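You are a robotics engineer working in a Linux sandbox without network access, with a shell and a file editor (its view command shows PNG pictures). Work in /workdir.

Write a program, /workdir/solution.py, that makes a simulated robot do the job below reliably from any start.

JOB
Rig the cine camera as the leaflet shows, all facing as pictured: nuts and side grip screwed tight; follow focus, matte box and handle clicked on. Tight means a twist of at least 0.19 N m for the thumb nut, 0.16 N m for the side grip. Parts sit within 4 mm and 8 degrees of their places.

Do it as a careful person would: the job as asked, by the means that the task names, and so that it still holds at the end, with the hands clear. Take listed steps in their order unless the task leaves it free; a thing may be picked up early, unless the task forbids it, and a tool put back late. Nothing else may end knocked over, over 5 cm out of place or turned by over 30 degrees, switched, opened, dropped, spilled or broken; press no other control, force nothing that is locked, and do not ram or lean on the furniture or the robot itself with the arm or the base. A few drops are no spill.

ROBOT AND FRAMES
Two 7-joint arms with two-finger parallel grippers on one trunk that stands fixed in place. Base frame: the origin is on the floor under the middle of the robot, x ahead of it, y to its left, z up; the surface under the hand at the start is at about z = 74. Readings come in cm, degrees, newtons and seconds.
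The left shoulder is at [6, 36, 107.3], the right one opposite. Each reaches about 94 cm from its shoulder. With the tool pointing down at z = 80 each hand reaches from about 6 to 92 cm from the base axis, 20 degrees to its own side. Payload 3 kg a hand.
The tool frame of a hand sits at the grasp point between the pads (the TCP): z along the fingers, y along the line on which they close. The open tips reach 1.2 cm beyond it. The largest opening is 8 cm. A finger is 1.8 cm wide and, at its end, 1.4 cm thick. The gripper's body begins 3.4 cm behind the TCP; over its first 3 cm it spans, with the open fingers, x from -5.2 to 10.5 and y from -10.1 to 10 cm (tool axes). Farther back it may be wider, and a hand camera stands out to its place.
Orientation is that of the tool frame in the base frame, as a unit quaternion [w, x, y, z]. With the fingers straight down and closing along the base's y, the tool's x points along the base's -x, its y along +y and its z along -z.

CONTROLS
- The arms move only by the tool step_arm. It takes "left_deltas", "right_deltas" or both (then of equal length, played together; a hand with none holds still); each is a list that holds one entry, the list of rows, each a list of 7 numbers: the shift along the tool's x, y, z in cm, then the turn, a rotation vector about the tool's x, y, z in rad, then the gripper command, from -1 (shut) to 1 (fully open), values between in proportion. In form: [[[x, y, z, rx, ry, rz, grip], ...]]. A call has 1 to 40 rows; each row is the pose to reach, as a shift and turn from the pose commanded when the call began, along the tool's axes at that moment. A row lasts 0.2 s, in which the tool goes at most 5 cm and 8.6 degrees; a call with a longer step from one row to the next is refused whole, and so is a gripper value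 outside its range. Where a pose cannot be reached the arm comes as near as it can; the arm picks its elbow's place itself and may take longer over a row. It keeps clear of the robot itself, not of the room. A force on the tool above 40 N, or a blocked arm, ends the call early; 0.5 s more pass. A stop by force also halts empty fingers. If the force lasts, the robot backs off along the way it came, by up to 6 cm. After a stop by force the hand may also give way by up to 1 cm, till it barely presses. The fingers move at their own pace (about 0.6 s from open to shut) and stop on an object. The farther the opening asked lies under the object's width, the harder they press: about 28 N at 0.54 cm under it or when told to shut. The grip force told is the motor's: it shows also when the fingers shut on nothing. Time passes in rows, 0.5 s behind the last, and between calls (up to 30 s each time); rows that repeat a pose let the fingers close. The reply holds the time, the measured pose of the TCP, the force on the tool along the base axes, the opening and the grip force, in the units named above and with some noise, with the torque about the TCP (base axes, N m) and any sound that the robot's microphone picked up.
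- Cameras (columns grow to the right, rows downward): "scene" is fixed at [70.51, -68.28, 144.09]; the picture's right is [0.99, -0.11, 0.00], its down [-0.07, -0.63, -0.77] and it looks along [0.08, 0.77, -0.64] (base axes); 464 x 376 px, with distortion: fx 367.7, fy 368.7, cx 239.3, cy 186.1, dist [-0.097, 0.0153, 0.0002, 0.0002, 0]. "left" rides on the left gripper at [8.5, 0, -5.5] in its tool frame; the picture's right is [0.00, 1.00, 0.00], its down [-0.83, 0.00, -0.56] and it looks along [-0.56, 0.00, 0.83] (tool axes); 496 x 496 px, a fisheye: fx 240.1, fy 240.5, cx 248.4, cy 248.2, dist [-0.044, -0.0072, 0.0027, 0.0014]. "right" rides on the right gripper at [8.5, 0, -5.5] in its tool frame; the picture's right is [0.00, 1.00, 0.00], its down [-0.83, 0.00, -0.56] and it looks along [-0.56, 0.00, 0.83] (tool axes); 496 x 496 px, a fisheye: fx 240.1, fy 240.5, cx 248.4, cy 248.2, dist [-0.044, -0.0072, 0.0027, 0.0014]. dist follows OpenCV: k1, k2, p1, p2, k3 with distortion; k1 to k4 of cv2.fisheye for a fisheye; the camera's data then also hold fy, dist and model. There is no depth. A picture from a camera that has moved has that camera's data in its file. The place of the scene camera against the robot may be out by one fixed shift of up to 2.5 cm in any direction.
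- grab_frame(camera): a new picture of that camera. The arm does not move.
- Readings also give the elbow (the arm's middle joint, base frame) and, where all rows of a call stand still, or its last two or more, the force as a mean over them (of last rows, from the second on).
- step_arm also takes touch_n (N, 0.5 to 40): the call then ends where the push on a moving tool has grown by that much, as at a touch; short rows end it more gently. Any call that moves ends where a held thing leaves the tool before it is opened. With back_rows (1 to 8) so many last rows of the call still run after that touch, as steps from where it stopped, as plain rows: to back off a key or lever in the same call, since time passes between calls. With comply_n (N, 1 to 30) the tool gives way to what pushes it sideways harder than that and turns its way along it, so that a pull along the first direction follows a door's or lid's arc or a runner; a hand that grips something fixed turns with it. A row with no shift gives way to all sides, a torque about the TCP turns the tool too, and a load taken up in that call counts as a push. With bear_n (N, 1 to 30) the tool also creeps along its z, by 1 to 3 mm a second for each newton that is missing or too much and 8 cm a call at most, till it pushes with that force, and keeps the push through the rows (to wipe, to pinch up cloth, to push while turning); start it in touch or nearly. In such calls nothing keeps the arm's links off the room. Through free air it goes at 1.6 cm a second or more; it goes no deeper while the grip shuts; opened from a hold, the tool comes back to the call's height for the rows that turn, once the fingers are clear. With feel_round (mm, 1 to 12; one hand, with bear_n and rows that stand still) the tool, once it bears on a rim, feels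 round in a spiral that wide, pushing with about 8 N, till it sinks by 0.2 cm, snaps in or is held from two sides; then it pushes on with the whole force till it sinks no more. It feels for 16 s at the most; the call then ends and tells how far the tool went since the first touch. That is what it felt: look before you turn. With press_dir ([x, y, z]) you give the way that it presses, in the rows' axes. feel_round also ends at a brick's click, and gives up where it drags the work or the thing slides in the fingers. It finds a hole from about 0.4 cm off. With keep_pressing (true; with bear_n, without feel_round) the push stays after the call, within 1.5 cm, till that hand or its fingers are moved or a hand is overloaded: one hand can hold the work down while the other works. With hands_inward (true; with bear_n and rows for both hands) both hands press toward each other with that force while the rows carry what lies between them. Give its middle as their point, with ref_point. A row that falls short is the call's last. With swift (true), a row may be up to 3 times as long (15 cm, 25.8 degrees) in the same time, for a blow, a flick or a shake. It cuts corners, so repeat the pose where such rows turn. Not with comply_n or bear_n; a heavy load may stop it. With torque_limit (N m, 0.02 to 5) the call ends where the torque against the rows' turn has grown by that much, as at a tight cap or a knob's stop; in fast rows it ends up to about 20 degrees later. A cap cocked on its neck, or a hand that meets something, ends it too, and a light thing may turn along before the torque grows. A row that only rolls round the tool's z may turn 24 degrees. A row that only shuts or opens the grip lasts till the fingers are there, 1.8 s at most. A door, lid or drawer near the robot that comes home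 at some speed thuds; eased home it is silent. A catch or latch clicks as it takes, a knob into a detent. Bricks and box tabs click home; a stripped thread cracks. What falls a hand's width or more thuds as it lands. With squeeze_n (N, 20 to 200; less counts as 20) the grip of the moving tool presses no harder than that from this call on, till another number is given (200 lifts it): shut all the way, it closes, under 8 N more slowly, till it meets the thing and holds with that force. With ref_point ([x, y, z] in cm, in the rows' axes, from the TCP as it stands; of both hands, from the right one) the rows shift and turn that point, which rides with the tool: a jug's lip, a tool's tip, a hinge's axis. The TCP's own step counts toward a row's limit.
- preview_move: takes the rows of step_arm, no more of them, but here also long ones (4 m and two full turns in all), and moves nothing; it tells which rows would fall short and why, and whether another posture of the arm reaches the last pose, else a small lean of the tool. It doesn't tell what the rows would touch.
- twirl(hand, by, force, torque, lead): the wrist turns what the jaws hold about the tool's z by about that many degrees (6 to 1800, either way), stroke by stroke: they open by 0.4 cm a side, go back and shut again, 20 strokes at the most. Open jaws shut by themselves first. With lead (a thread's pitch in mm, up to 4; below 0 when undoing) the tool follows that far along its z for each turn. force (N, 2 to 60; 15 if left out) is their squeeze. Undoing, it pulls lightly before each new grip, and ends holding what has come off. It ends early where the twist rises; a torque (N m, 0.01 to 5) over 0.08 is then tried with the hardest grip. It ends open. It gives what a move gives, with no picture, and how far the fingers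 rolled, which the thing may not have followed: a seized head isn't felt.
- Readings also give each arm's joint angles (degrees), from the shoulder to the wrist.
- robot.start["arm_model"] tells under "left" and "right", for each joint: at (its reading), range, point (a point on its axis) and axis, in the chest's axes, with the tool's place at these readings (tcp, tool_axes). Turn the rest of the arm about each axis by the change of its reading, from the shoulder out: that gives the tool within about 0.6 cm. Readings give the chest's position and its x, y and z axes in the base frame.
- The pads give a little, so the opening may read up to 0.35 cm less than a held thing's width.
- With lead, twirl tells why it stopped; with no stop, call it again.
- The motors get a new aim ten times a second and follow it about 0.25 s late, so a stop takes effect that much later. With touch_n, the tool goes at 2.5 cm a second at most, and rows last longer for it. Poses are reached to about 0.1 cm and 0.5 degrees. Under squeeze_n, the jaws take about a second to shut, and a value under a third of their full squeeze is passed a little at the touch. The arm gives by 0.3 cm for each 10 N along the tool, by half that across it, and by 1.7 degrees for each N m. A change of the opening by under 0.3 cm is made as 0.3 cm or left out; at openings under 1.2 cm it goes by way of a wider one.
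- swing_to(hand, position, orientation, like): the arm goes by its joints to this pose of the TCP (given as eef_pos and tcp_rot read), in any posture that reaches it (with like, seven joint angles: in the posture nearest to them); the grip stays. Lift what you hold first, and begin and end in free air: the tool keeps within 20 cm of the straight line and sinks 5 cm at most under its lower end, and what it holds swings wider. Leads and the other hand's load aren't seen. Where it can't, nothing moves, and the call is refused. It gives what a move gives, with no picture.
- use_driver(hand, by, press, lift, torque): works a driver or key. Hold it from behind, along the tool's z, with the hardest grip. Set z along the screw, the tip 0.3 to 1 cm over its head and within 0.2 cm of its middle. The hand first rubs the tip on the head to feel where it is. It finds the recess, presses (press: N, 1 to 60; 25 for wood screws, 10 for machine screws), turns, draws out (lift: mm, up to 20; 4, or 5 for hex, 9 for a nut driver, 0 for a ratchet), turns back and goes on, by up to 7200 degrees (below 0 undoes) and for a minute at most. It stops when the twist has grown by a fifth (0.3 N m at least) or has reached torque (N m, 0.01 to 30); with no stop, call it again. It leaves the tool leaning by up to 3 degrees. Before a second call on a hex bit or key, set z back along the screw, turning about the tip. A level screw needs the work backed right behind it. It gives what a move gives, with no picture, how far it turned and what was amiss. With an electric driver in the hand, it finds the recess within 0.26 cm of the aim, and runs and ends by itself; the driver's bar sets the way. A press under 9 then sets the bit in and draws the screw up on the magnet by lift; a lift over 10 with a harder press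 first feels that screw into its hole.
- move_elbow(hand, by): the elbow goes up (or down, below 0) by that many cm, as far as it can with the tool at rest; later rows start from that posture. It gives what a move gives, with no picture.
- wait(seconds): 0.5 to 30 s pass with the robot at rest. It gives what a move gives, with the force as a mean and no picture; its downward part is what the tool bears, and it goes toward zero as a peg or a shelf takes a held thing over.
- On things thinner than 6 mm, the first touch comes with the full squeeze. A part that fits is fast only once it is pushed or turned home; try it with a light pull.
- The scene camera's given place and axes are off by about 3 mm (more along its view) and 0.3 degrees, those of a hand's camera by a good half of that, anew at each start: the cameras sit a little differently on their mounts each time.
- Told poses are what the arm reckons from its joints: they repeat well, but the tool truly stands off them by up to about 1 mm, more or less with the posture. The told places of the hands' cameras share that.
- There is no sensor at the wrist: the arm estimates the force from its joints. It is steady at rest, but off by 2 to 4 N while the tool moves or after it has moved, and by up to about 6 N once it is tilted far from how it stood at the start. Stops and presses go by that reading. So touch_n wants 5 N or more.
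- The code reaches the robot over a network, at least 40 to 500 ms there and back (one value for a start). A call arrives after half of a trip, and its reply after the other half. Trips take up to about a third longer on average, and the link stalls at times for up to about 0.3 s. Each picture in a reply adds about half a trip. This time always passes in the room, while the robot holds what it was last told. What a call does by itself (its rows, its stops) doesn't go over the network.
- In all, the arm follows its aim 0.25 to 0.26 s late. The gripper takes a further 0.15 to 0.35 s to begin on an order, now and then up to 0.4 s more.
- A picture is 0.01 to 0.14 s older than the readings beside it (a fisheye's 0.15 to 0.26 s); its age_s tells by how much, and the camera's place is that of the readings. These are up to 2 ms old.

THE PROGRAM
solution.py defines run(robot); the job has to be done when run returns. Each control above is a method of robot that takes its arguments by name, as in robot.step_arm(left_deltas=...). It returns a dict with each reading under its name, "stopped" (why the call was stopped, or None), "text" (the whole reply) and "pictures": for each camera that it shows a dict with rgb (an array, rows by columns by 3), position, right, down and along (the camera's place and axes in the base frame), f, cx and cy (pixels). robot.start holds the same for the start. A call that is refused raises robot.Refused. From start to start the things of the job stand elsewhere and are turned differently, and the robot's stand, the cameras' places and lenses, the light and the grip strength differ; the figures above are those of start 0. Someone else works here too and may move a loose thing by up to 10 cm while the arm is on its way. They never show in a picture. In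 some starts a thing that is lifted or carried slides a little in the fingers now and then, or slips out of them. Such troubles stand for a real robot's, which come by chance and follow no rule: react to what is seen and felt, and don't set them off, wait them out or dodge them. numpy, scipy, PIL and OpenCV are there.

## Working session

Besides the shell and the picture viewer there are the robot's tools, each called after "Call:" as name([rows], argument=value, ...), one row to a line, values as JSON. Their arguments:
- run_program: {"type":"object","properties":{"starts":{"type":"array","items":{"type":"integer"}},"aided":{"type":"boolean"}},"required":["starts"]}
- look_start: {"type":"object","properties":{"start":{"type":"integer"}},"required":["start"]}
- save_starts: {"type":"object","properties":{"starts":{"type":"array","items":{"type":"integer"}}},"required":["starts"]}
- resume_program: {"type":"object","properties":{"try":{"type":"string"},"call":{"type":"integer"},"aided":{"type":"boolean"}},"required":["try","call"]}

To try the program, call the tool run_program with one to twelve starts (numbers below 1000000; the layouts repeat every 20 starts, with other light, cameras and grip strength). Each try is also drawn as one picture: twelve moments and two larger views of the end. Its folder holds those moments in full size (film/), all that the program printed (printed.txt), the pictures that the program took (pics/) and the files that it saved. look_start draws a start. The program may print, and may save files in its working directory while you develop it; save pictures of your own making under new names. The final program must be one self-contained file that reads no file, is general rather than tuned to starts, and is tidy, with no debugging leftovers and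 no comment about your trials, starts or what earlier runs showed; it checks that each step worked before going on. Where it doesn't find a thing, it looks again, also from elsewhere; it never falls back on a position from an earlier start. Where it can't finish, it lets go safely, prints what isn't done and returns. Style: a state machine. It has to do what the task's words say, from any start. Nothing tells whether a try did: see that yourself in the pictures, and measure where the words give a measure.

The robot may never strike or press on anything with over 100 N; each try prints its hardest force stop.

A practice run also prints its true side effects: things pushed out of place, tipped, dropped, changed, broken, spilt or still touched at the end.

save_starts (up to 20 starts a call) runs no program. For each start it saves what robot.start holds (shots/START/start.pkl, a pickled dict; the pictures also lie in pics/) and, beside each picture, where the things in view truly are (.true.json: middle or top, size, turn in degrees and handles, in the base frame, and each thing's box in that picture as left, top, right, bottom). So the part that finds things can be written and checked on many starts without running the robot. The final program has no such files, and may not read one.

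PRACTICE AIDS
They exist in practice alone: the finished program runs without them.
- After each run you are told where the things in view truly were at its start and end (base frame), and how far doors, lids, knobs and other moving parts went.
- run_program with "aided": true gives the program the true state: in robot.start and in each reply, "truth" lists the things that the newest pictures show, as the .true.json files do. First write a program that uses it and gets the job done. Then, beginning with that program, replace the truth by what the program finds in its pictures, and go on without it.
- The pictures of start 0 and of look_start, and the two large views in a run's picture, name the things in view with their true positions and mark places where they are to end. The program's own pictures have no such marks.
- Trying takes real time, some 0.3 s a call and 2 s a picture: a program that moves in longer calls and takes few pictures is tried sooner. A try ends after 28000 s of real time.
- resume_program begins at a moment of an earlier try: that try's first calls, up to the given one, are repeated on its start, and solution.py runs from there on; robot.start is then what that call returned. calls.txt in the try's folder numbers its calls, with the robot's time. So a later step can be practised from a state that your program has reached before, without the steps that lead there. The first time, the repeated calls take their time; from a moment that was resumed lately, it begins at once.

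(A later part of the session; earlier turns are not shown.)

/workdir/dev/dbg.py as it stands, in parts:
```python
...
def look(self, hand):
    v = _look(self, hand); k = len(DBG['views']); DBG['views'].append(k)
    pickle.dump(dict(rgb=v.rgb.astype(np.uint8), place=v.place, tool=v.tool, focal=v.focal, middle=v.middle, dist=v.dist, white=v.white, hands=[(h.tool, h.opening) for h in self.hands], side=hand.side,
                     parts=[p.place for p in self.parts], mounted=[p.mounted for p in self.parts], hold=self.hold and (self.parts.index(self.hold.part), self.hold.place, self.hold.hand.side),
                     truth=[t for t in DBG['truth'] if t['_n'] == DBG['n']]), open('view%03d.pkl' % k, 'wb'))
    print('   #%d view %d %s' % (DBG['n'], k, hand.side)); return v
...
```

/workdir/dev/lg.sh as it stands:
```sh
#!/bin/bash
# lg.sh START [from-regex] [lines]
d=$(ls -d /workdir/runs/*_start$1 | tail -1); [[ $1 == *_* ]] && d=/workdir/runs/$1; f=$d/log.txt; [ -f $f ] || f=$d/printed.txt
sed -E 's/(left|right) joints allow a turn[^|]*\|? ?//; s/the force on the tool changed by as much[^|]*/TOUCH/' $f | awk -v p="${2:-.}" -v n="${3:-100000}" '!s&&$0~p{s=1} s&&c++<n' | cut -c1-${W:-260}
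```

```bash
cd /workdir && W=250 dev/lg.sh 046_start293 "PLAN matte" 110 | grep -v "^   #[0-9]* view" | cut -c1-250 | sed -E 's/ J-?[0-9]+(,-?[0-9]+){6} / /'
```

```text
PLAN matte box left p0 mount lean 0/0 op 3.0/3.0 goal [55.8  6.3 75.9] -90 y [ 0.9  0.  10.3] w3.9
APPROACH: matte box t546 cpu88
   #235 t549 l n1  -> [55.76, -7.28, 90.66] w2.98 F[-2, 0, 0] G0 Tz-0.11 yaw90 
   #236 t553 l n15  -> [72.96, 32.44, 91.79] w2.98 F[-1, -1, 1] G0 Tz0.00 yaw102 
     fit matte box 0.67*0.89 moved [-0.07, 0.0, -0.06] [0.1, -0.1, 0.1] ERR [-0.0, 0.05, -0.06] yaw -0.0 tilt 0.1/0.0
GRASP: matte box t553 cpu89
   #238 t555 l n1  -> [73.04, 32.4, 90.66] w2.98 F[-3, -1, 0] G0 Tz0.08 yaw102 
   #239 t559 l n15 {'touch_n': 7} -> [73.16, 32.48, 84.68] w2.98 F[-2, 0, 2] G0 Tz0.08 yaw102 
   #240 t564 l n1  -> [73.17, 32.49, 84.66] w4.06 F[-2, 0, 2] G0 Tz0.06 yaw102 
   #241 t566 l n5 {'touch_n': 20} -> [73.14, 32.46, 87.07] w4.06 F[-2, 0, -2] G0 Tz-0.03 yaw102 
shifted belief [-3.5 -7.   0. ]
ALIGN: matte box t566 cpu89
   #242 t571 l n20  -> [51.49, -1.72, 96.82] w4.06 F[-1, 1, 0] G0 Tz0.03 yaw96 
   #243 t574 l n13 {'touch_n': 12} -> [51.57, -1.75, 94.35] w4.06 F[-1, 2, 2] G0 Tz0.06 yaw96 stopped in row 8 (left hand): TOUCH
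matte box: the left hand was held up: stopped in row 8 (left hand): TOUCH
RECOVER: matte box t574 cpu89
   #244 t576 l n10 {'touch_n': 12} -> [51.49, -1.71, 96.72] w4.06 F[-1, 0, -2] G0 Tz-0.04 yaw96 
SURVEY: matte box t576 cpu89
   #245 t581 l n19  -> [58.78, 37.89, 103.07] w4.06 F[-1, -1, 0] G0 Tz0.03 yaw-180 
   #247 t584 l n9  -> [68.02, 38.04, 103.07] w4.06 F[-2, 0, -2] G0 Tz0.07 yaw-180 
   #249 t588 l n14  -> [68.11, 12.07, 102.97] w4.06 F[-2, 1, -1] G0 Tz0.07 yaw-180 
   #251 t592 l n9  -> [58.76, 11.98, 102.97] w4.06 F[-2, -1, 0] G0 Tz0.04 yaw-180 
   #253 t596 l n17  -> [58.64, 46.94, 106.14] w4.06 F[-2, -1, 0] G0 Tz0.05 yaw-180 
   #254 t599 r n8  -> [49.93, -37.99, 102.98] w3.57 F[-1, 1, 2] G0 Tz0.08 yaw-180 
   #256 t602 r n9  -> [67.94, -37.86, 102.95] w3.57 F[-2, 0, 1] G0 Tz-0.06 yaw-180 
   #258 t605 r n11  -> [67.8, -12.09, 102.84] w3.57 F[-1, 0, 1] G0 Tz0.07 yaw-180 
   #260 t608 r n9  -> [50.07, -12.08, 103.0] w3.57 F[-1, -1, 2] G0 Tz-0.08 yaw-180 
     stock matte box [72.9, 33.3, 74.3]/-78/0, teal filter [55.0, 34.0, 74.6]/-90/0, orange filter [55.0, 29.5, 74.5]/89/0, top plate [54.7, -48.3, 74.8]/-123/9, thumb nut [51.5, -32.4, 74.3]/0/0, thumb nut [51.4, -26.9, 74.3]/0/0, microphone [66.9, 
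ALIGN: matte box t608 cpu103
   #262 t626 r n13  -> [46.2, -47.06, 106.24] w3.57 F[-1, 1, 0] G0 Tz-0.05 yaw-180 
   #263 t630 l n18  -> [56.09, 5.41, 96.96] w4.06 F[-2, 0, -2] G0 Tz-0.02 yaw90 
   #264 t634 l n13 {'touch_n': 12} -> [56.09, 5.45, 90.95] w4.06 F[-2, 0, 0] G0 Tz0.09 yaw90 
     refit_rig rod base 0.60*0.00 moved [-0.04, 0.04, 0.02] [0.1, 0.0, -0.2] ERR [-0.05, 0.1, -0.01] yaw -0.3 tilt 0.0/0.0
     refit_held matte box 0.59*0.00 0.61*0.00 moved [0.04, -0.05, 0.03] [-0.1, 0.2, 0.3] ERR [-0.01, 0.03, -0.05] yaw -0.4 tilt 0.4/0.0
   #266 t637 l n7 {'touch_n': 8} -> [55.86, 5.44, 88.19] w4.06 F[-2, 0, 0] G0 Tz0.14 yaw90 
     refit_rig rod base 0.56*0.00 moved [0.01, -0.02, -0.01] [0.0, -0.0, -0.0] ERR [-0.04, 0.08, -0.02] yaw -0.3 tilt 0.0/0.0
     refit_held matte box 0.60*0.00 0.61*0.00 moved [-0.01, -0.01, 0.01] [-0.1, 0.2, -0.1] ERR [-0.06, 0.04, 0.01] yaw -0.0 tilt 0.2/0.0
INSERT: matte box t637 cpu104
   #268 t640 l n2  -> [55.86, 5.43, 87.97] w4.06 F[-1, 0, -1] G0 Tz0.05 yaw90 
   #269 t642 l n14 {'touch_n': 7} -> [55.82, 5.4, 86.37] w4.06 F[-2, -2, 2] G0 Tz0.17 yaw90 stopped in row 11 (left hand): TOUCH
     height 0.15
CLICK: matte box t642 cpu104
   #270 t645 l n8 {'touch_n': 30} -> [55.85, 5.37, 86.29] w4.06 F[-10, 2, 23] G0 Tz0.13 yaw90 heard: snap
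   #271 t646 l n3  -> [55.83, 5.37, 86.29] w4.06 F[-4, -3, 2] G0 Tz0.12 yaw90 
     height 0.07
RELEASE: matte box t646 cpu104
   #272 t648 l n1  -> [55.88, 5.44, 86.25] w3.06 F[-2, -1, 2] G0 Tz0.01 yaw90 
   #273 t650 l n6  -> [55.77, 5.38, 93.28] w3.06 F[-2, 0, -1] G0 Tz0.06 yaw90 
     refit_rig rod base 0.47*0.00 moved [0.04, -0.01, -0.03] [-0.0, 0.0, 0.1] ERR [0.0, 0.07, -0.05] yaw -0.2 tilt 0.0/0.0
     fit matte box 0.66*0.88 moved [0.01, -0.03, 0.0] [-0.1, -0.2, 0.3] ERR [0.03, 0.1, -0.09] yaw 0.0 tilt 0.2/0.0
PLAN teal filter left p0 mount lean 0/0 op 4.5/4.5 goal [55.8  4.5 78.5] -90 y [0.  0.  9.6] w2.5
APPROACH: teal filter t650 cpu105
   #275 t652 l n1  -> [55.76, 5.37, 93.27] w4.56 F[-2, 0, -1] G0 Tz0.05 yaw90 
   #276 t656 l n12  -> [54.93, 34.0, 91.32] w4.56 F[-1, -1, 1] G0 Tz0.00 yaw90 
     fit teal filter 0.66*0.84 moved [-0.04, 0.03, 0.1] [0.0, -0.1, 0.4] ERR [-0.08, 0.04, 0.1] yaw 0.0 tilt 0.1/0.0
GRASP: teal filter t656 cpu105
   #278 t657 l n1  -> [54.9, 34.03, 90.08] w4.56 F[-2, 0, 2] G0 Tz0.10 yaw90 
   #279 t661 l n15 {'touch_n': 7} -> [54.94, 34.09, 84.03] w4.56 F[-1, 0, 2] G0 Tz0.09 yaw90 
   #280 t663 l n1  -> [54.94, 34.1, 84.05] w2.54 F[-1, 0, 2] G39 Tz0.10 yaw90 
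   #281 t664 l n5 {'touch_n': 20} -> [54.91, 34.12, 86.45] w2.51 F[-3, 0, 0] G39 Tz0.02 yaw90 
ALIGN: teal filter t664 cpu105
   #282 t668 l n13  -> [55.72, 10.42, 98.84] w2.51 F[-1, 1, -1] G39 Tz0.02 yaw90 
   #283 t669 l n1  -> [55.73, 10.47, 98.84] w2.51 F[-1, 1, -1] G39 Tz0.00 yaw90 
LOWER: teal filter t669 cpu105
   #284 t678 l n40 {'touch_n': 7} -> [55.76, 10.49, 88.96] w2.51 F[-2, -1, 2] G40 Tz0.00 yaw90 
   #285 t679 l n26 {'touch_n': 7} -> [55.76, 10.52, 87.9] w0.00 F[-2, 0, 2] G30 Tz0.03 yaw90 stopped in row 5 (left hand): the held thing left the tool; the commanded pose is now the measured one
   #286 t681 l n1  -> [55.76, 10.52, 87.9] w4.56 F[-2, 0, 2] G0 Tz0.02 yaw90 
   #287 t683 l n6  -> [55.71, 10.48, 94.89] w4.56 F[-2, 0, 0] G0 Tz-0.01 yaw90 
teal filter: it slipped out of the fingers
RECOVER: teal filter t683 cpu105
   #288 t685 l n5  -> [55.67, 10.52, 98.83] w4.56 F[-2, 0, -1] G0 Tz-0.06 yaw90 
SURVEY: teal filter t685 cpu105
   #289 t689 l n17  -> [50.0, 37.97, 103.0] w4.56 F[-1, 0, 0] G0 Tz0.04 yaw-180 
   #291 t692 l n9  -> [68.0, 37.98, 102.97] w4.56 F[-2, 0, 2] G0 Tz0.01 yaw-180 
   #293 t696 l n11  -> [67.99, 11.98, 103.02] w4.56 F[-2, 0, 0] G0 Tz-0.04 yaw-180 
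   #295 t699 l n9  -> [49.95, 12.02, 102.93] w4.56 F[-2, -1, 1] G0 Tz0.03 yaw-180 
   #297 t703 l n13  -> [46.03, 47.03, 106.02] w4.56 F[-2, -1, 0] G0 Tz0.10 yaw-180 
   #298 t705 r n8  -> [49.94, -37.97, 102.96] w3.57 F[-1, -2, 2] G0 Tz0.01 yaw-180 
   #300 t708 r n9  -> [67.95, -37.86, 102.94] w3.57 F[-2, -1, -1] G0 Tz-0.01 yaw-180 
   #302 t712 r n11  -> [67.84, -12.06, 102.87] w3.57 F[0, -1, 2] G0 Tz-0.05 yaw-180 
   #304 t715 r n9  -> [49.97, -12.09, 102.98] w3.57 F[0, -2, 2] G0 Tz-0.08 yaw-180 
   #306 t719 r n13  -> [46.19, -47.11, 106.19] w3.57 F[-1, 0, 0] G0 Tz0.00 yaw-180 
   #307 t723 l n15  -> [54.38, 6.66, 98.98] w4.56 F[-2, 0, 0] G0 Tz-0.03 yaw-110 
   #309 t728 l n21  -> [53.19, 13.57, 99.0] w4.56 F[-1, -1, 0] G0 Tz-0.01 yaw130 
   #311 t733 l n18  -> [59.25, 12.42, 99.01] w4.56 F[-4, 1, 0] G0 Tz0.09 yaw30 
     stock teal filter [55.5, 13.2, 73.9]/90/41, orange filter [55.0, 29.6, 74.5]/91/0, top plate [54.7, -48.3, 74.7]/-123/9, thumb nut [51.5, -32.4, 74.3]/0/0, thumb nut [51.4, -26.9, 74.3]/0/0, microphone [66.9, -34.0, 74.2]/-89/0, battery [59.0, 1ls: cannot access '/workdir/runs/*_start046_start293': No such file or directory
```

```bash
cd /workdir && export OMP_NUM_THREADS=1 OPENBLAS_NUM_THREADS=1; W=250 dev/lg.sh 293 "#311 " 75 | cut -c1-230 | sed -E 's/ J-?[0-9]+(,-?[0-9]+){6} / /'
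```

```text
   #311 t733 l n18  -> [59.25, 12.42, 99.01] w4.56 F[-4, 1, 0] G0 Tz0.09 yaw30 
   #312 view 68 left
     stock teal filter [55.5, 13.2, 73.9]/90/41, orange filter [55.0, 29.6, 74.5]/91/0, top plate [54.7, -48.3, 74.7]/-123/9, thumb nut [51.5, -32.4, 74.3]/0/0, thumb nut [51.4, -26.9, 74.3]/0/0, microphone [66.9, -34.0, 74.2]/-89
     fit follow focus 0.49*0.77 moved [0.02, 0.04, -0.04] [0.3, -0.1, 0.2] ERR [-0.08, 0.03, -0.1] yaw 0.1 tilt 0.3/0.0
     fit side grip 0.74*0.89 moved [0.02, 0.03, 0.11] [-0.0, 0.2, -0.1] ERR [0.01, 0.06, 0.03] yaw 0.0 tilt 0.2/0.0
     fit cage post 0.57*0.79 moved [-0.02, -0.01, -0.11] [-0.3, -0.2, 0.0] ERR [-0.05, -0.04, -0.2] yaw 0.0 tilt 0.4/0.0
     fit cage post 0.58*0.79 moved [-0.06, 0.0, -0.06] [-0.3, 0.3, 0.0] ERR [-0.05, 0.07, -0.15] yaw 0.0 tilt 0.4/0.0
     fit cine camera 0.60*0.89 moved [0.03, -0.0, -0.02] [0.1, -0.3, 0.0] ERR [-0.12, 0.03, -0.12] yaw -0.1 tilt 0.3/0.0
     fit matte box 0.57*0.81 moved [0.04, -0.03, -0.03] [-0.1, -0.0, 0.0] ERR [0.05, 0.06, -0.16] yaw -0.0 tilt 0.2/0.0
PLAN battery left p0 MOVE lean 0/0 op 7.4/7.4 goal [58.5 46.  74. ] -90 y [0. 0. 6.] w5.4
APPROACH: battery t733 cpu170
   #313 t765 l n1  -> [59.25, 12.42, 99.01] w7.36 F[-4, 1, 0] G0 Tz0.09 yaw30 
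   #314 t769 l n13  -> [59.09, 17.32, 87.22] w7.36 F[-2, -1, 2] G0 Tz0.07 yaw90 
   #315 view 69 left
     fit battery 0.84*1.00 moved [-0.04, -0.06, -0.12] [-0.1, 0.0, -0.0] ERR [-0.01, 0.02, -0.12] yaw 0.0 tilt 0.1/0.0
GRASP: battery t769 cpu170
   #316 t770 l n1  -> [59.01, 17.18, 86.24] w7.36 F[-2, 1, 2] G0 Tz0.00 yaw90 
   #317 t774 l n15 {'touch_n': 7} -> [59.02, 17.18, 80.31] w7.36 F[-3, 0, 2] G0 Tz0.03 yaw90 
   #318 t776 l n1  -> [59.01, 17.18, 80.31] w5.39 F[-3, 0, 2] G39 Tz0.01 yaw90 
   #319 t778 l n5 {'touch_n': 20} -> [59.01, 17.24, 82.65] w5.39 F[-2, 0, -3] G40 Tz0.05 yaw90 
SET_DOWN: battery t778 cpu170
   #320 t782 l n16  -> [58.52, 45.98, 92.71] w5.39 F[-1, -1, -2] G40 Tz-0.08 yaw90 
   #321 t786 l n17 {'touch_n': 12} -> [58.62, 45.95, 85.1] w5.39 F[-1, 0, -1] G39 Tz-0.01 yaw90 
   #322 view 70 left
     refit_held battery 0.72*0.00 0.73*0.00 moved [0.01, -0.15, 0.07] [-1.2, -0.0, 0.0] ERR [0.01, -0.08, -0.07] yaw 0.0 tilt 1.2/0.0
   #323 t788 l n4  -> [58.53, 45.94, 81.43] w5.39 F[-2, -1, -1] G39 Tz0.04 yaw90 
   #324 t792 l n14 {'touch_n': 6} -> [58.52, 46.01, 79.94] w5.39 F[-2, 0, 0] G38 Tz0.08 yaw90 stopped in row 13 (left hand): TOUCH
   #325 t793 l n1  -> [58.54, 46.01, 79.95] w7.39 F[-2, 0, 2] G0 Tz0.10 yaw90 
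   #326 t796 l n7  -> [58.48, 45.82, 86.96] w7.39 F[-1, 1, -1] G0 Tz-0.05 yaw90 
   #327 view 71 left
     fit battery 0.87*0.97 moved [0.01, 0.1, -0.15] [0.2, 0.0, -0.3] ERR [0.02, -0.07, -0.15] yaw 0.0 tilt 0.2/0.0
PLAN teal filter right p1 MOVE lean 11/52 op 8.0/8.0 goal [ 72.5 -10.   74. ] -120 y [0.  0.  4.7] w7.6
APPROACH: teal filter t796 cpu177
   #328 t804 r n1  -> [46.19, -47.08, 106.18] w7.95 F[-1, -2, 1] G0 Tz-0.07 yaw-180 
   #329 t808 l n17  -> [45.96, 46.96, 105.94] w7.39 F[-2, 0, 0] G0 Tz-0.06 yaw180 
   #330 t812 r n17  -> [55.2, 11.69, 88.65] w7.95 F[-1, -1, 0] G0 Tz-0.08 yaw-90 
   #331 t815 r n9 {'touch_n': 12} -> [55.24, 11.65, 84.72] w7.95 F[-1, -1, 2] G0 Tz0.04 yaw-90 
   #332 view 72 right
     fit teal filter 0.58*0.84 moved [0.04, 0.17, 0.15] [2.2, 0.1, -0.1] ERR [0.01, 0.06, -0.06] yaw 0.0 tilt 43.1/43.0
GRASP: teal filter t815 cpu177
   #333 t817 r n1  -> [55.6, 11.27, 84.08] w7.95 F[-4, 1, 1] G0 Tz0.03 yaw-90 
   #334 t820 r n15 {'touch_n': 7} -> [55.62, 10.28, 78.17] w7.95 F[0, -2, 2] G0 Tz0.05 yaw-90 
   #335 t822 r n1  -> [55.62, 10.27, 78.18] w7.52 F[-1, 0, 2] G39 Tz0.00 yaw-90 
   #336 t824 r n5 {'touch_n': 20} -> [55.66, 10.23, 80.54] w7.52 F[0, 0, 0] G39 Tz-0.09 yaw-90 
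SET_DOWN: teal filter t824 cpu177
   #337 t833 r n39  -> [72.36, -10.28, 94.66] w7.50 F[-2, 0, 1] G39 Tz-0.34 yaw62 heard: pop
   #338 t838 r n22 {'touch_n': 12} -> [72.34, -10.38, 84.25] w7.50 F[-2, 0, 1] G39 Tz-0.32 yaw61 
   #339 view 73 right
     refit_held teal filter 0.27*0.00 0.32*0.00 0.35*0.00 0.45*0.00 moved [-0.8, -1.42, -3.39] [-4.6, 2.7, -0.1] ERR [-0.63, -1.12, -3.34] yaw 0.0 tilt 5.7/26.0
   #340 t840 r n1  -> [72.59, -9.74, 84.16] w7.50 F[-2, 0, 0] G39 Tz-0.30 yaw61 
   #341 t844 r n14 {'touch_n': 6} -> [72.65, -9.75, 82.07] w7.50 F[-1, 0, 2] G39 Tz-0.29 yaw61 
   #342 t845 r n1  -> [72.65, -9.76, 82.09] w8.00 F[-2, -1, 4] G0 Tz-0.27 yaw61 
   #343 t847 r n7  -> [69.68, -14.87, 85.78] w8.00 F[0, 2, 3] G0 Tz-0.25 yaw61 
   #344 view 74 right
     fit teal filter 0.09*0.21 moved [-0.61, -0.32, -0.01] [-0.1, -0.1, -3.4] ERR [2.03, 2.77, 4.89] yaw 0.0 tilt 0.1/90.0
teal filter: it didn't stay where it was set down
RECOVER: teal filter t847 cpu178
   #345 t850 r n5  -> [67.98, -17.82, 87.99] w8.00 F[-1, 0, 1] G0 Tz-0.25 yaw61 
SURVEY: teal filter t850 cpu178
   #346 t856 r n28  -> [46.27, -47.06, 106.13] w8.00 F[-1, 1, 1] G0 Tz-0.03 yaw-180 
   #347 t859 l n8  -> [49.9, 37.95, 103.0] w7.39 F[-1, 1, 1] G0 Tz-0.05 yaw180 
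   #348 view 75 left
   #349 t862 l n9  -> [67.92, 37.95, 102.98] w7.39 F[-2, 1, 1] G0 Tz-0.01 yaw180 
   #350 view 76 left
   #351 t865 l n11  -> [67.86, 11.96, 103.0] w7.39 F[-3, 0, 0] G0 Tz0.04 yaw180 
   #352 view 77 left
   #353 t868 l n9  -> [50.04, 12.07, 102.95] w7.39 F[-2, 0, 2] G0 Tz-0.01 yaw180 
   #354 view 78 left
   #355 t872 l n13  -> [46.06, 47.08, 106.02] w7.39 F[-2, -1, 1] G0 Tz-0.04 yaw180 
   #356 t875 r n8  -> [49.88, -37.96, 103.04] w8.00 F[-1, 0, 2] G0 Tz-0.05 yaw-180 
   #357 view 79 right
   #358 t878 r n10  -> [67.99, -37.98, 102.95] w8.00 F[-1, 0, 1] G0 Tz0.08 yaw-180 
   #359 view 80 right
   #360 t882 r n11  -> [67.85, -11.88, 102.84] w8.00 F[-3, -1, 0] G0 Tz-0.03 yaw-180 
   #361 view 81 right
```

```bash
cd /workdir && export OMP_NUM_THREADS=1 OPENBLAS_NUM_THREADS=1; sed -i 's/rgb=v.rgb.astype(np.uint8)/rgb=v.rgb.clip(0,255).astype(np.uint8)/' dev/dbg.py; python3 dev/rv.py 0 0 293:66,68,72,73,74,81
```

```text
(no output)
```

View /workdir/v/a.png

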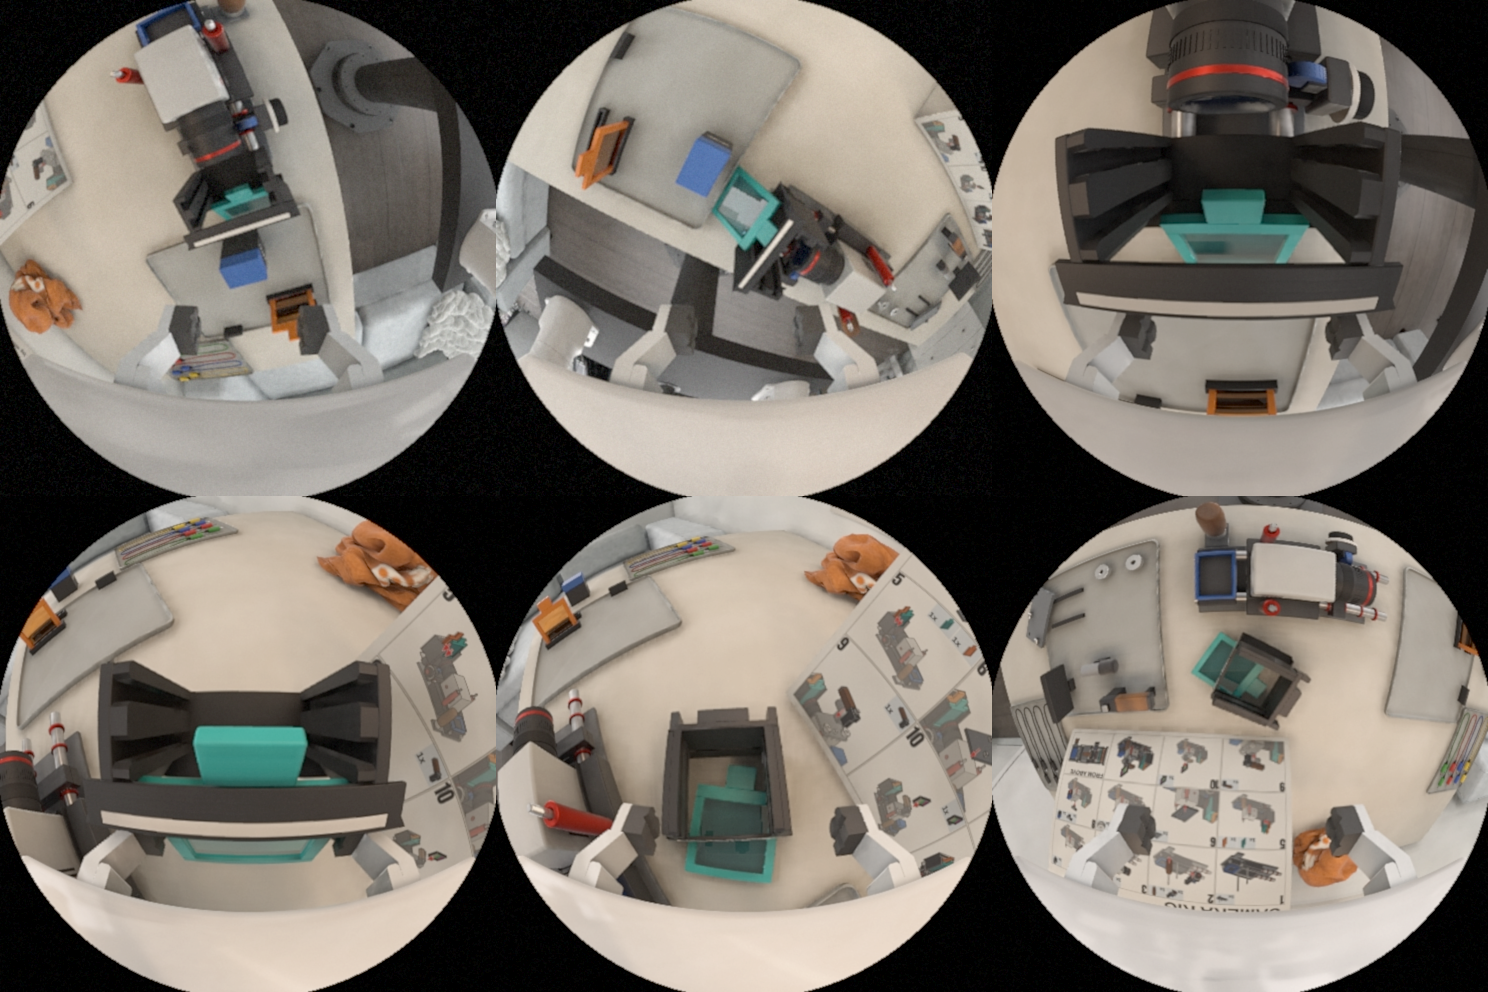

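```bash
cd /workdir && W=250 dev/lg.sh 293 "#361 " 45 | grep -v " view " | cut -c1-200 | sed -E 's/ J-?[0-9]+(,-?[0-9]+){6} / /' | grep -v "fit \(cage\|side\|cine\|foll\)"; echo; grep -n "come tight\|40 N\|force on the tool rose\|stopped" runs/046_start298/log.txt | grep -v "as much as" | cut -c1-100 | head -20
```

```text
   #362 t885 r n9  -> [49.99, -12.15, 103.03] w8.00 F[-1, 0, 0] G0 Tz-0.11 yaw-180 
     stock teal filter [66.7, -17.2, 74.2]/-95/89, orange filter [55.0, 29.6, 74.5]/90/0, top plate [54.7, -48.3, 74.8]/-123/10, thumb nut [51.4, -32.4, 74.3]/0/0, thumb nut [51.4, -26.9, 74.3]/0/0, m
     fit matte box 0.08*0.44 moved [0.0, 0.1, 0.02] [0.4, 0.6, 1.4] ERR [-15.36, 15.64, 4.44] yaw -152.4 tilt 0.8/86.0
     fit matte box 0.09*0.45 moved [0.36, 0.16, 0.11] [0.3, 2.1, -0.6] ERR [-14.86, 15.71, 4.54] yaw -154.4 tilt 2.2/86.0
     fit matte box 0.10*0.44 moved [0.26, 0.1, -0.09] [0.4, 1.5, 1.1] ERR [-15.02, 15.65, 4.33] yaw -152.7 tilt 1.6/86.0
PLAN teal filter right p0 MOVE lean 1/0 op 4.5/4.5 goal [ 72.5 -18.7  74.3] -90 y [0.  0.  9.6] w2.5
APPROACH: teal filter t885 cpu309
   #364 t916 r n1  -> [50.0, -12.14, 103.03] w4.61 F[-1, 0, 0] G0 Tz-0.10 yaw-180 
   #365 t919 r n10  -> [72.41, -9.71, 88.36] w4.61 F[-2, 0, 1] G0 Tz-0.02 yaw-126 
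   #366 t923 r n13 {'touch_n': 12} -> [72.38, -9.69, 82.37] w4.61 F[-1, 0, 2] G0 Tz-0.01 yaw-126 
     fit teal filter 0.54*0.81 moved [-0.02, -0.07, 0.07] [-0.9, -0.8, -0.4] ERR [-0.11, -0.04, 0.03] yaw 0.0 tilt 89.2/90.0
GRASP: teal filter t923 cpu309
   #368 t924 r n1  -> [72.34, -9.62, 81.41] w4.61 F[-1, 0, 3] G0 Tz0.01 yaw-126 
   #369 t926 r n16 {'touch_n': 7} -> [72.42, -9.63, 80.65] w4.61 F[-2, -1, 3] G0 Tz-0.01 yaw-126 stopped in row 4 (right hand): TOUCH
teal filter: the fingers met something on the way to it
RECOVER: teal filter t926 cpu309
   #370 t928 r n5  -> [72.3, -9.66, 84.59] w4.61 F[-1, -1, 1] G0 Tz0.04 yaw-126 
SURVEY: teal filter t928 cpu309
   #371 t932 r n16  -> [46.24, -47.02, 106.13] w4.61 F[-1, 1, 0] G0 Tz-0.06 yaw-180 
   #372 t934 l n8  -> [50.08, 38.06, 102.94] w7.39 F[-2, 1, 1] G0 Tz0.00 yaw180 
   #374 t938 l n9  -> [68.01, 38.01, 102.93] w7.39 F[-1, 2, 1] G0 Tz-0.08 yaw180 
   #376 t941 l n11  -> [68.09, 12.03, 102.98] w7.39 F[-2, 0, 2] G0 Tz0.05 yaw180 
   #378 t944 l n9  -> [50.04, 12.06, 102.94] w7.39 F[0, 0, 1] G0 Tz0.01 yaw180 
   #380 t948 l n13  -> [46.03, 47.06, 106.04] w7.39 F[-2, 0, 1] G0 Tz0.00 yaw180 
   #381 t951 r n8  -> [49.95, -37.93, 103.02] w4.61 F[-1, -1, 0] G0 Tz-0.06 yaw-180 
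   #383 t954 r n9  -> [67.96, -37.84, 102.94] w4.61 F[0, -1, 2] G0 Tz-0.13 yaw-180 
   #385 t957 r n11  -> [67.85, -12.04, 102.9] w4.61 F[-1, 0, 2] G0 Tz0.03 yaw-180 
   #387 t960 r n9  -> [49.97, -12.11, 103.06] w4.61 F[-2, 0, 3] G0 Tz-0.02 yaw-180 
     stock teal filter [66.7, -17.2, 74.2]/-78/89, orange filter [55.0, 29.6, 74.5]/91/0, top plate [54.7, -48.3, 74.8]/-123/10, thumb nut [51.4, -32.4, 74.3]/0/0, thumb nut [51.4, -26.9, 74.3]/0/0, m

121:   #84 t233 l n1  -> [57.69, 14.92, 77.89] w2.26 F[0, 0, 1] G0 Tz0.10 yaw10 J-11,37,30,123,-40,2
122:   #85 t235 l n7  -> [57.48, 15.0, 84.87] w2.28 F[-2, -2, 0] G0 Tz0.02 yaw10 J-18,28,38,126,-31,
128:   #87 t238 r n1  -> [45.99, -47.0, 106.01] w5.00 F[-1, -1, 2] G0 Tz0.10 yaw180 J9,-24,-23,144,-
129:   #88 t244 l n27  -> [45.97, 46.98, 106.05] w2.28 F[1, -3, 0] G0 Tz0.16 yaw180 J-47,-26,30,144,
130:   #89 t248 r n15  -> [62.2, -13.74, 88.71] w5.00 F[0, -2, 0] G0 Tz0.14 yaw180 J26,24,-5,115,3,4
134:   #91 t249 r n1  -> [62.2, -13.7, 87.69] w5.00 F[0, -1, 1] G0 Tz0.04 yaw180 J26,25,-4,115,3,40,
135:   #92 t253 r n15 {'touch_n': 7} -> [62.28, -13.7, 81.73] w5.00 F[-1, -2, 1] G0 Tz-0.03 yaw180 J
136:   #93 t255 r n1  -> [62.28, -13.7, 81.74] w2.75 F[-1, -2, 1] G29 Tz-0.03 yaw180 J26,32,-4,115,4
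137:   #94 t256 r n5 {'touch_n': 20} -> [62.24, -13.69, 84.11] w2.75 F[-1, -1, -1] G29 Tz0.03 yaw180
139:   #95 t260 r n12  -> [52.93, -1.85, 94.13] w2.75 F[0, -1, 0] G29 Tz0.10 yaw-170 J34,15,2,120,-0
140:   #96 t264 r n16 {'touch_n': 12} -> [52.95, -1.84, 87.09] w2.75 F[0, -1, 1] G29 Tz0.12 yaw-170 
144:   #98 t266 r n7 {'touch_n': 8} -> [52.96, -1.81, 84.18] w2.75 F[-1, -1, 1] G29 Tz0.07 yaw-170 J
149:   #100 t268 r n2  -> [52.98, -1.81, 83.95] w2.75 F[-1, -1, 1] G29 Tz0.12 yaw-170 J36,26,-0,121,
153:   #102 t273 r n1  -> [53.0, -1.75, 82.81] w3.93 F[0, 0, 1] G0 Tz0.05 yaw-170 J36,27,-0,120,0,32
154:   #103 t275 r n7  -> [53.01, -1.77, 82.13] w3.93 F[0, -2, 0] G0 Tz0.14 yaw-45 J12,31,24,119,-22
155:   #104 t277 r n1  -> [53.03, -1.79, 82.13] w2.79 F[0, -1, 0] G29 Tz0.11 yaw-45 J12,31,24,120,-2
156:   #105 t279 r n10  -> [52.96, -1.77, 82.08] w2.79 F[0, 1, 1] G29 Tz0.12 yaw-175 J36,28,0,120,-0
157:   #106 t281 r n1  -> [52.96, -1.77, 82.08] w3.90 F[0, 0, 2] G0 Tz0.09 yaw-175 J36,28,0,120,-0,3
158:   #107 t283 r n7  -> [52.88, -1.78, 82.14] w3.90 F[0, 0, 2] G0 Tz0.18 yaw-44 J12,31,23,120,-22,
159:   #108 t284 r n1  -> [53.02, -1.78, 82.17] w2.79 F[0, 0, 1] G28 Tz0.20 yaw-45 J12,31,23,119,-22
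```

```bash
cd /workdir && n=$(grep -n "come tight" runs/046_start298/log.txt | cut -d: -f1); sed -n "$((n-46)),$((n+80))p" runs/046_start298/log.txt | sed -E 's/(left|right) joints allow a turn[^|]*\|? ?//; s/the force on the tool changed by as much[^|]*/TOUCH/; s/ J-?[0-9]+(,-?[0-9]+){6} / /' | grep -v " view \| n1  ->" | cut -c1-200
```

```text
   #422 t979 r n4  -> [55.15, 4.81, 87.58] w3.38 F[0, -2, 0] G0 Tz0.08 yaw-44 stops so far: 1, the hardest at 40 N
   #424 t984 r n8 {'torque_limit': 0.23} -> [55.14, 4.76, 87.55] w2.38 F[-2, -5, 2] G29 Tz0.16 yaw-63 stops so far: 1, the hardest at 40 N
   #425 t986 r n5  -> [55.13, 4.84, 87.56] w2.39 F[1, -1, 2] G29 Tz0.15 yaw-90 stops so far: 1, the hardest at 40 N
   #427 t988 r n4  -> [55.17, 4.81, 87.58] w3.38 F[0, -2, 1] G0 Tz0.10 yaw-44 stops so far: 1, the hardest at 40 N
   #429 t991 r n8 {'torque_limit': 0.23} -> [55.11, 4.79, 87.57] w2.41 F[-2, -1, 1] G29 Tz0.01 yaw-45 stops so far: 1, the hardest at 40 N | stopped in row 3 (right hand): the torque grew by the amoun
   #430 t994 r n8  -> [55.13, 4.76, 87.55] w2.39 F[0, -1, 1] G29 Tz0.11 yaw-90 stops so far: 1, the hardest at 40 N
   #432 t996 r n4  -> [55.16, 4.83, 87.59] w3.38 F[1, -1, 2] G0 Tz0.02 yaw-44 stops so far: 1, the hardest at 40 N
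   #434 t1000 r n8 {'torque_limit': 0.23} -> [55.15, 4.74, 87.57] w2.38 F[-1, 0, 2] G29 Tz-0.03 yaw-63 stops so far: 1, the hardest at 40 N
   #435 t1002 r n5  -> [55.13, 4.78, 87.56] w2.39 F[-1, -2, 1] G29 Tz0.08 yaw-90 stops so far: 1, the hardest at 40 N
   #437 t1005 r n4  -> [55.16, 4.74, 87.59] w3.38 F[1, 0, 1] G0 Tz0.13 yaw-44 stops so far: 1, the hardest at 40 N
   #439 t1010 r n8 {'torque_limit': 0.23} -> [55.09, 4.78, 87.56] w2.38 F[0, -1, 3] G29 Tz0.08 yaw-62 stops so far: 1, the hardest at 40 N
   #440 t1011 r n5  -> [55.1, 4.75, 87.55] w2.39 F[0, -1, 1] G29 Tz0.07 yaw-89 stops so far: 1, the hardest at 40 N
   #442 t1014 r n4  -> [55.06, 4.81, 87.58] w3.40 F[0, -1, 1] G0 Tz-0.02 yaw-44 stops so far: 1, the hardest at 40 N
   #444 t1017 r n8 {'torque_limit': 0.23} -> [55.12, 4.75, 87.57] w2.41 F[1, -2, 2] G29 Tz0.03 yaw-47 stops so far: 1, the hardest at 40 N | stopped in row 4 (right hand): the torque grew by the amoun
   #445 t1019 r n8  -> [55.1, 4.8, 87.55] w2.39 F[1, -2, 2] G29 Tz0.14 yaw-89 stops so far: 1, the hardest at 40 N
   #447 t1022 r n4  -> [55.1, 4.81, 87.59] w3.40 F[0, -1, 1] G0 Tz0.05 yaw-44 stops so far: 1, the hardest at 40 N
   #449 t1026 r n8 {'torque_limit': 0.23} -> [55.07, 4.82, 87.58] w2.38 F[-2, -1, 2] G29 Tz0.09 yaw-63 stops so far: 1, the hardest at 40 N
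   #450 t1028 r n5  -> [55.1, 4.81, 87.57] w2.41 F[-2, -2, 2] G29 Tz0.07 yaw-90 stops so far: 1, the hardest at 40 N
   #452 t1031 r n4  -> [55.11, 4.87, 87.65] w3.40 F[-1, -2, 0] G0 Tz0.05 yaw-44 stops so far: 1, the hardest at 40 N
   #454 t1036 r n8 {'torque_limit': 0.23} -> [55.09, 4.78, 87.63] w2.38 F[2, -1, 0] G29 Tz0.09 yaw-63 stops so far: 1, the hardest at 40 N
   #455 t1037 r n5  -> [55.1, 4.82, 87.62] w2.41 F[1, 0, 0] G29 Tz-0.02 yaw-89 stops so far: 1, the hardest at 40 N
   #457 t1040 r n4  -> [55.15, 4.83, 87.57] w3.40 F[0, 1, 2] G0 Tz0.17 yaw-45 stops so far: 1, the hardest at 40 N
   #459 t1044 r n8 {'torque_limit': 0.23} -> [55.08, 4.8, 87.56] w2.38 F[0, -1, 0] G29 Tz0.16 yaw-62 stops so far: 1, the hardest at 40 N
   #460 t1046 r n5  -> [55.09, 4.83, 87.55] w2.41 F[2, 0, 1] G29 Tz0.02 yaw-90 stops so far: 1, the hardest at 40 N
   #462 t1049 r n4  -> [55.09, 4.88, 87.56] w3.40 F[0, 0, 2] G0 Tz0.07 yaw-44 stops so far: 1, the hardest at 40 N
   #464 t1052 r n8 {'torque_limit': 0.23} -> [55.07, 4.81, 87.58] w2.39 F[0, 0, 1] G29 Tz-0.03 yaw-45 stops so far: 1, the hardest at 40 N | stopped in row 3 (right hand): the torque grew by the amoun
   #465 t1054 r n8  -> [55.11, 4.79, 87.57] w2.41 F[2, 0, 2] G30 Tz0.05 yaw-90 stops so far: 1, the hardest at 40 N
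thumb nut: it doesn't come tight
RECOVER: thumb nut t1055 cpu182
   #467 t1057 r n5  -> [55.13, 4.74, 91.61] w3.40 F[0, -1, 2] G0 Tz0.03 yaw-90 stops so far: 1, the hardest at 40 N
SURVEY: thumb nut t1057 cpu182
   #468 t1061 r n18  -> [45.92, -47.03, 105.95] w3.40 F[0, -2, 0] G0 Tz0.11 yaw180 stops so far: 1, the hardest at 40 N
   #469 t1064 l n8  -> [50.05, 38.01, 103.03] w4.54 F[-1, 0, 0] G0 Tz-0.10 yaw-180 stops so far: 1, the hardest at 40 N
   #471 t1066 l n9  -> [68.01, 38.06, 103.06] w4.54 F[-3, -2, 0] G0 Tz0.13 yaw-180 stops so far: 1, the hardest at 40 N
   #473 t1070 l n11  -> [68.12, 12.03, 103.09] w4.54 F[0, -1, -1] G0 Tz0.14 yaw-180 stops so far: 1, the hardest at 40 N
   #475 t1073 l n10  -> [49.99, 11.98, 102.9] w4.54 F[-2, -1, 0] G0 Tz0.02 yaw-180 stops so far: 1, the hardest at 40 N
   #477 t1077 l n13  -> [45.87, 46.97, 105.92] w4.54 F[1, 0, 0] G0 Tz0.08 yaw-180 stops so far: 1, the hardest at 40 N
   #478 t1079 r n8  -> [49.93, -37.98, 102.96] w3.40 F[0, -2, 2] G0 Tz0.06 yaw180 stops so far: 1, the hardest at 40 N
   #480 t1082 r n9  -> [67.95, -38.0, 102.99] w3.40 F[0, -1, 1] G0 Tz0.14 yaw180 stops so far: 1, the hardest at 40 N
   #482 t1085 r n11  -> [67.93, -11.97, 102.99] w3.40 F[0, -2, 1] G0 Tz0.14 yaw180 stops so far: 1, the hardest at 40 N
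   #484 t1088 r n9  -> [49.93, -12.06, 103.0] w3.40 F[0, 0, 2] G0 Tz0.14 yaw180 stops so far: 1, the hardest at 40 N
     stock thumb nut [55.0, 4.7, 86.1]/0/0, thumb nut [57.2, -11.3, 74.4]/0/0, microphone [72.7, -18.3, 74.4]/-93/0, battery [63.9, 32.1, 74.2]/-90/0, top handle [78.2, -16.2, 74.3]/-89/0, field monit
     fit follow focus 0.57*0.80 moved [0.03, -0.02, -0.1] [-0.3, -0.5, -0.0] ERR [-0.13, -0.19, -0.06] yaw -0.4 tilt 0.5/0.0
     fit side grip 0.66*0.91 moved [0.05, 0.05, -0.01] [-0.2, 0.1, -0.2] ERR [-0.06, -0.08, 0.02] yaw 0.0 tilt 0.3/0.0
     fit cage post 0.46*0.85 moved [0.03, 0.05, 0.06] [-0.2, 1.2, 0.0] ERR [0.01, -0.09, 0.08] yaw 0.0 tilt 1.3/0.0
     fit cage post 0.55*0.81 moved [-0.1, 0.07, 0.03] [-0.0, -0.0, -0.0] ERR [-0.22, -0.06, 0.03] yaw 0.0 tilt 0.1/0.0
     fit cine camera 0.52*0.77 moved [-0.08, -0.07, -0.15] [-0.5, 0.2, -0.3] ERR [-0.18, -0.18, -0.16] yaw -0.7 tilt 0.6/0.0
     fit matte box 0.55*0.84 moved [-0.03, -0.06, -0.07] [-0.2, 0.1, 0.1] ERR [-0.07, -0.08, -0.09] yaw -0.2 tilt 0.3/0.0
     fit teal filter 0.46*0.87 moved [0.07, 0.17, 0.03] [1.0, -0.1, -0.5] ERR [-0.02, -0.06, 0.0] yaw 0.0 tilt 0.6/0.0
     fit orange filter 0.46*0.86 moved [-0.03, -0.31, 0.14] [-1.5, 0.3, -0.1] ERR [-0.08, -0.25, 0.1] yaw 0.0 tilt 1.8/0.0
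     fit top plate 0.64*0.95 moved [-0.01, -0.02, 0.02] [-0.5, 0.1, -0.3] ERR [-0.11, -0.09, 0.03] yaw -0.6 tilt 0.5/0.0
PLAN thumb nut left p0 mount lean 0/0 op 4.5/4.5 goal [55.   4.7 86. ] 160 y [0.  0.  1.8] w2.5
APPROACH: thumb nut t1088 cpu186
   #487 t1097 r n13  -> [45.89, -47.03, 105.94] w3.40 F[0, 0, 0] G0 Tz0.14 yaw180 stops so far: 1, the hardest at 40 N
   #488 t1102 l n24  -> [55.22, 4.64, 94.95] w4.54 F[-1, -3, 1] G0 Tz0.16 yaw30 stops so far: 1, the hardest at 40 N
     fit thumb nut 0.71*0.88 moved [0.07, 0.04, -0.03] [-1.3, 1.6, 0.1] ERR [0.03, -0.06, 0.07] yaw 0.0 tilt 2.1/0.0
GRASP: thumb nut t1102 cpu186
   #491 t1107 l n15 {'touch_n': 7} -> [55.12, 4.79, 87.92] w4.54 F[0, -1, 0] G0 Tz0.28 yaw30 stops so far: 1, the hardest at 40 N
SCREW: thumb nut t1109 cpu186
   #494 t1112 l n7  -> [55.1, 4.72, 87.75] w3.40 F[0, -1, -1] G0 Tz0.07 yaw156 stops so far: 1, the hardest at 40 N
   #496 t1116 l n8 {'torque_limit': 0.23} -> [55.07, 4.7, 87.7] w2.38 F[0, 0, -2] G29 Tz0.17 yaw139 stops so far: 1, the hardest at 40 N | stopped in row 8 (left hand): the torque grew by the amount a
   #497 t1118 l n6  -> [55.04, 4.7, 87.67] w2.38 F[2, 1, 0] G29 Tz0.30 yaw111 stops so far: 1, the hardest at 40 N
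   #499 t1121 l n4  -> [55.01, 4.66, 87.69] w3.36 F[1, -1, 0] G0 Tz0.00 yaw156 stops so far: 1, the hardest at 40 N
   #501 t1123 l n8 {'torque_limit': 0.23} -> [54.99, 4.73, 87.7] w2.41 F[1, 0, -1] G29 Tz-0.02 yaw153 stops so far: 1, the hardest at 40 N | stopped in row 4 (left hand): the torque grew by the amount
   #502 t1126 l n8  -> [55.07, 4.65, 87.66] w2.38 F[0, -1, -1] G29 Tz0.28 yaw111 stops so far: 1, the hardest at 40 N
RELEASE: thumb nut t1127 cpu187
   #504 t1129 l n6  -> [55.0, 4.63, 94.67] w3.36 F[0, 0, -1] G0 Tz0.18 yaw111 stops so far: 1, the hardest at 40 N
     refit_rig rod base 0.51*0.00 moved [0.01, 0.06, -0.06] [0.1, -0.1, -0.2] ERR [-0.02, 0.03, -0.02] yaw -0.5 tilt 0.0/0.0
     fit thumb nut 0.59*0.80 moved [-0.01, 0.02, 0.03] [-0.6, -0.1, -0.0] ERR [-0.13, -0.05, -0.0] yaw 0.0 tilt 0.6/0.0
PLAN thumb nut left p0 mount lean 0/0 op 3.7/4.5 goal [63.3  6.1 85.9] -50 y [0.  0.  1.8] w2.5
APPROACH: thumb nut t1129 cpu187
   #507 t1135 l n10  -> [57.31, -11.31, 87.23] w3.67 F[1, -2, 1] G0 Tz0.33 yaw61 stops so far: 1, the hardest at 40 N
   #508 t1137 l n9 {'touch_n': 12} -> [57.31, -11.32, 83.29] w3.67 F[1, -2, 0] G0 Tz0.12 yaw61 stops so far: 1, the hardest at 40 N
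     fit thumb nut 0.75*0.98 moved [-0.0, 0.06, 0.01] [-0.1, 0.1, -0.1] ERR [-0.13, 0.04, 0.06] yaw 0.0 tilt 0.1/0.0
GRASP: thumb nut t1137 cpu187
   #511 t1142 l n15 {'touch_n': 7} -> [57.21, -11.26, 76.27] w3.67 F[0, -1, 3] G0 Tz0.36 yaw61 stops so far: 1, the hardest at 40 N
   #513 t1145 l n5 {'touch_n': 20} -> [57.12, -11.24, 78.65] w2.41 F[0, -1, 0] G29 Tz0.07 yaw61 stops so far: 1, the hardest at 40 N
ALIGN: thumb nut t1145 cpu187
   #514 t1149 l n15  -> [63.14, 6.12, 92.37] w2.41 F[0, 0, 1] G29 Tz0.19 yaw11 stops so far: 1, the hardest at 40 N
     refit_rig rod base 0.52*0.00 moved [0.03, 0.03, 0.0] [0.0, 0.0, 0.1] ERR [0.01, 0.05, -0.02] yaw -0.4 tilt 0.0/0.0
     refit_held thumb nut 0.65*0.00 0.65*0.00 moved [-0.02, -0.03, 0.01] [-0.1, 0.3, -0.0] ERR [0.0, -0.07, 0.07] yaw 0.0 tilt 0.2/0.0
   #516 t1152 l n7 {'touch_n': 8} -> [63.34, 6.13, 89.44] w2.41 F[3, -1, 0] G29 Tz0.27 yaw10 stops so far: 1, the hardest at 40 N
     refit_rig rod base 0.51*0.00 moved [0.01, -0.0, -0.0] [0.1, 0.0, -0.0] ERR [0.03, 0.04, -0.02] yaw -0.4 tilt 0.1/0.0
     refit_held thumb nut 0.66*0.00 0.71*0.00 moved [-0.02, -0.0, 0.0] [-0.1, 0.5, 0.0] ERR [-0.0, -0.07, 0.04] yaw 0.0 tilt 0.7/0.0
```

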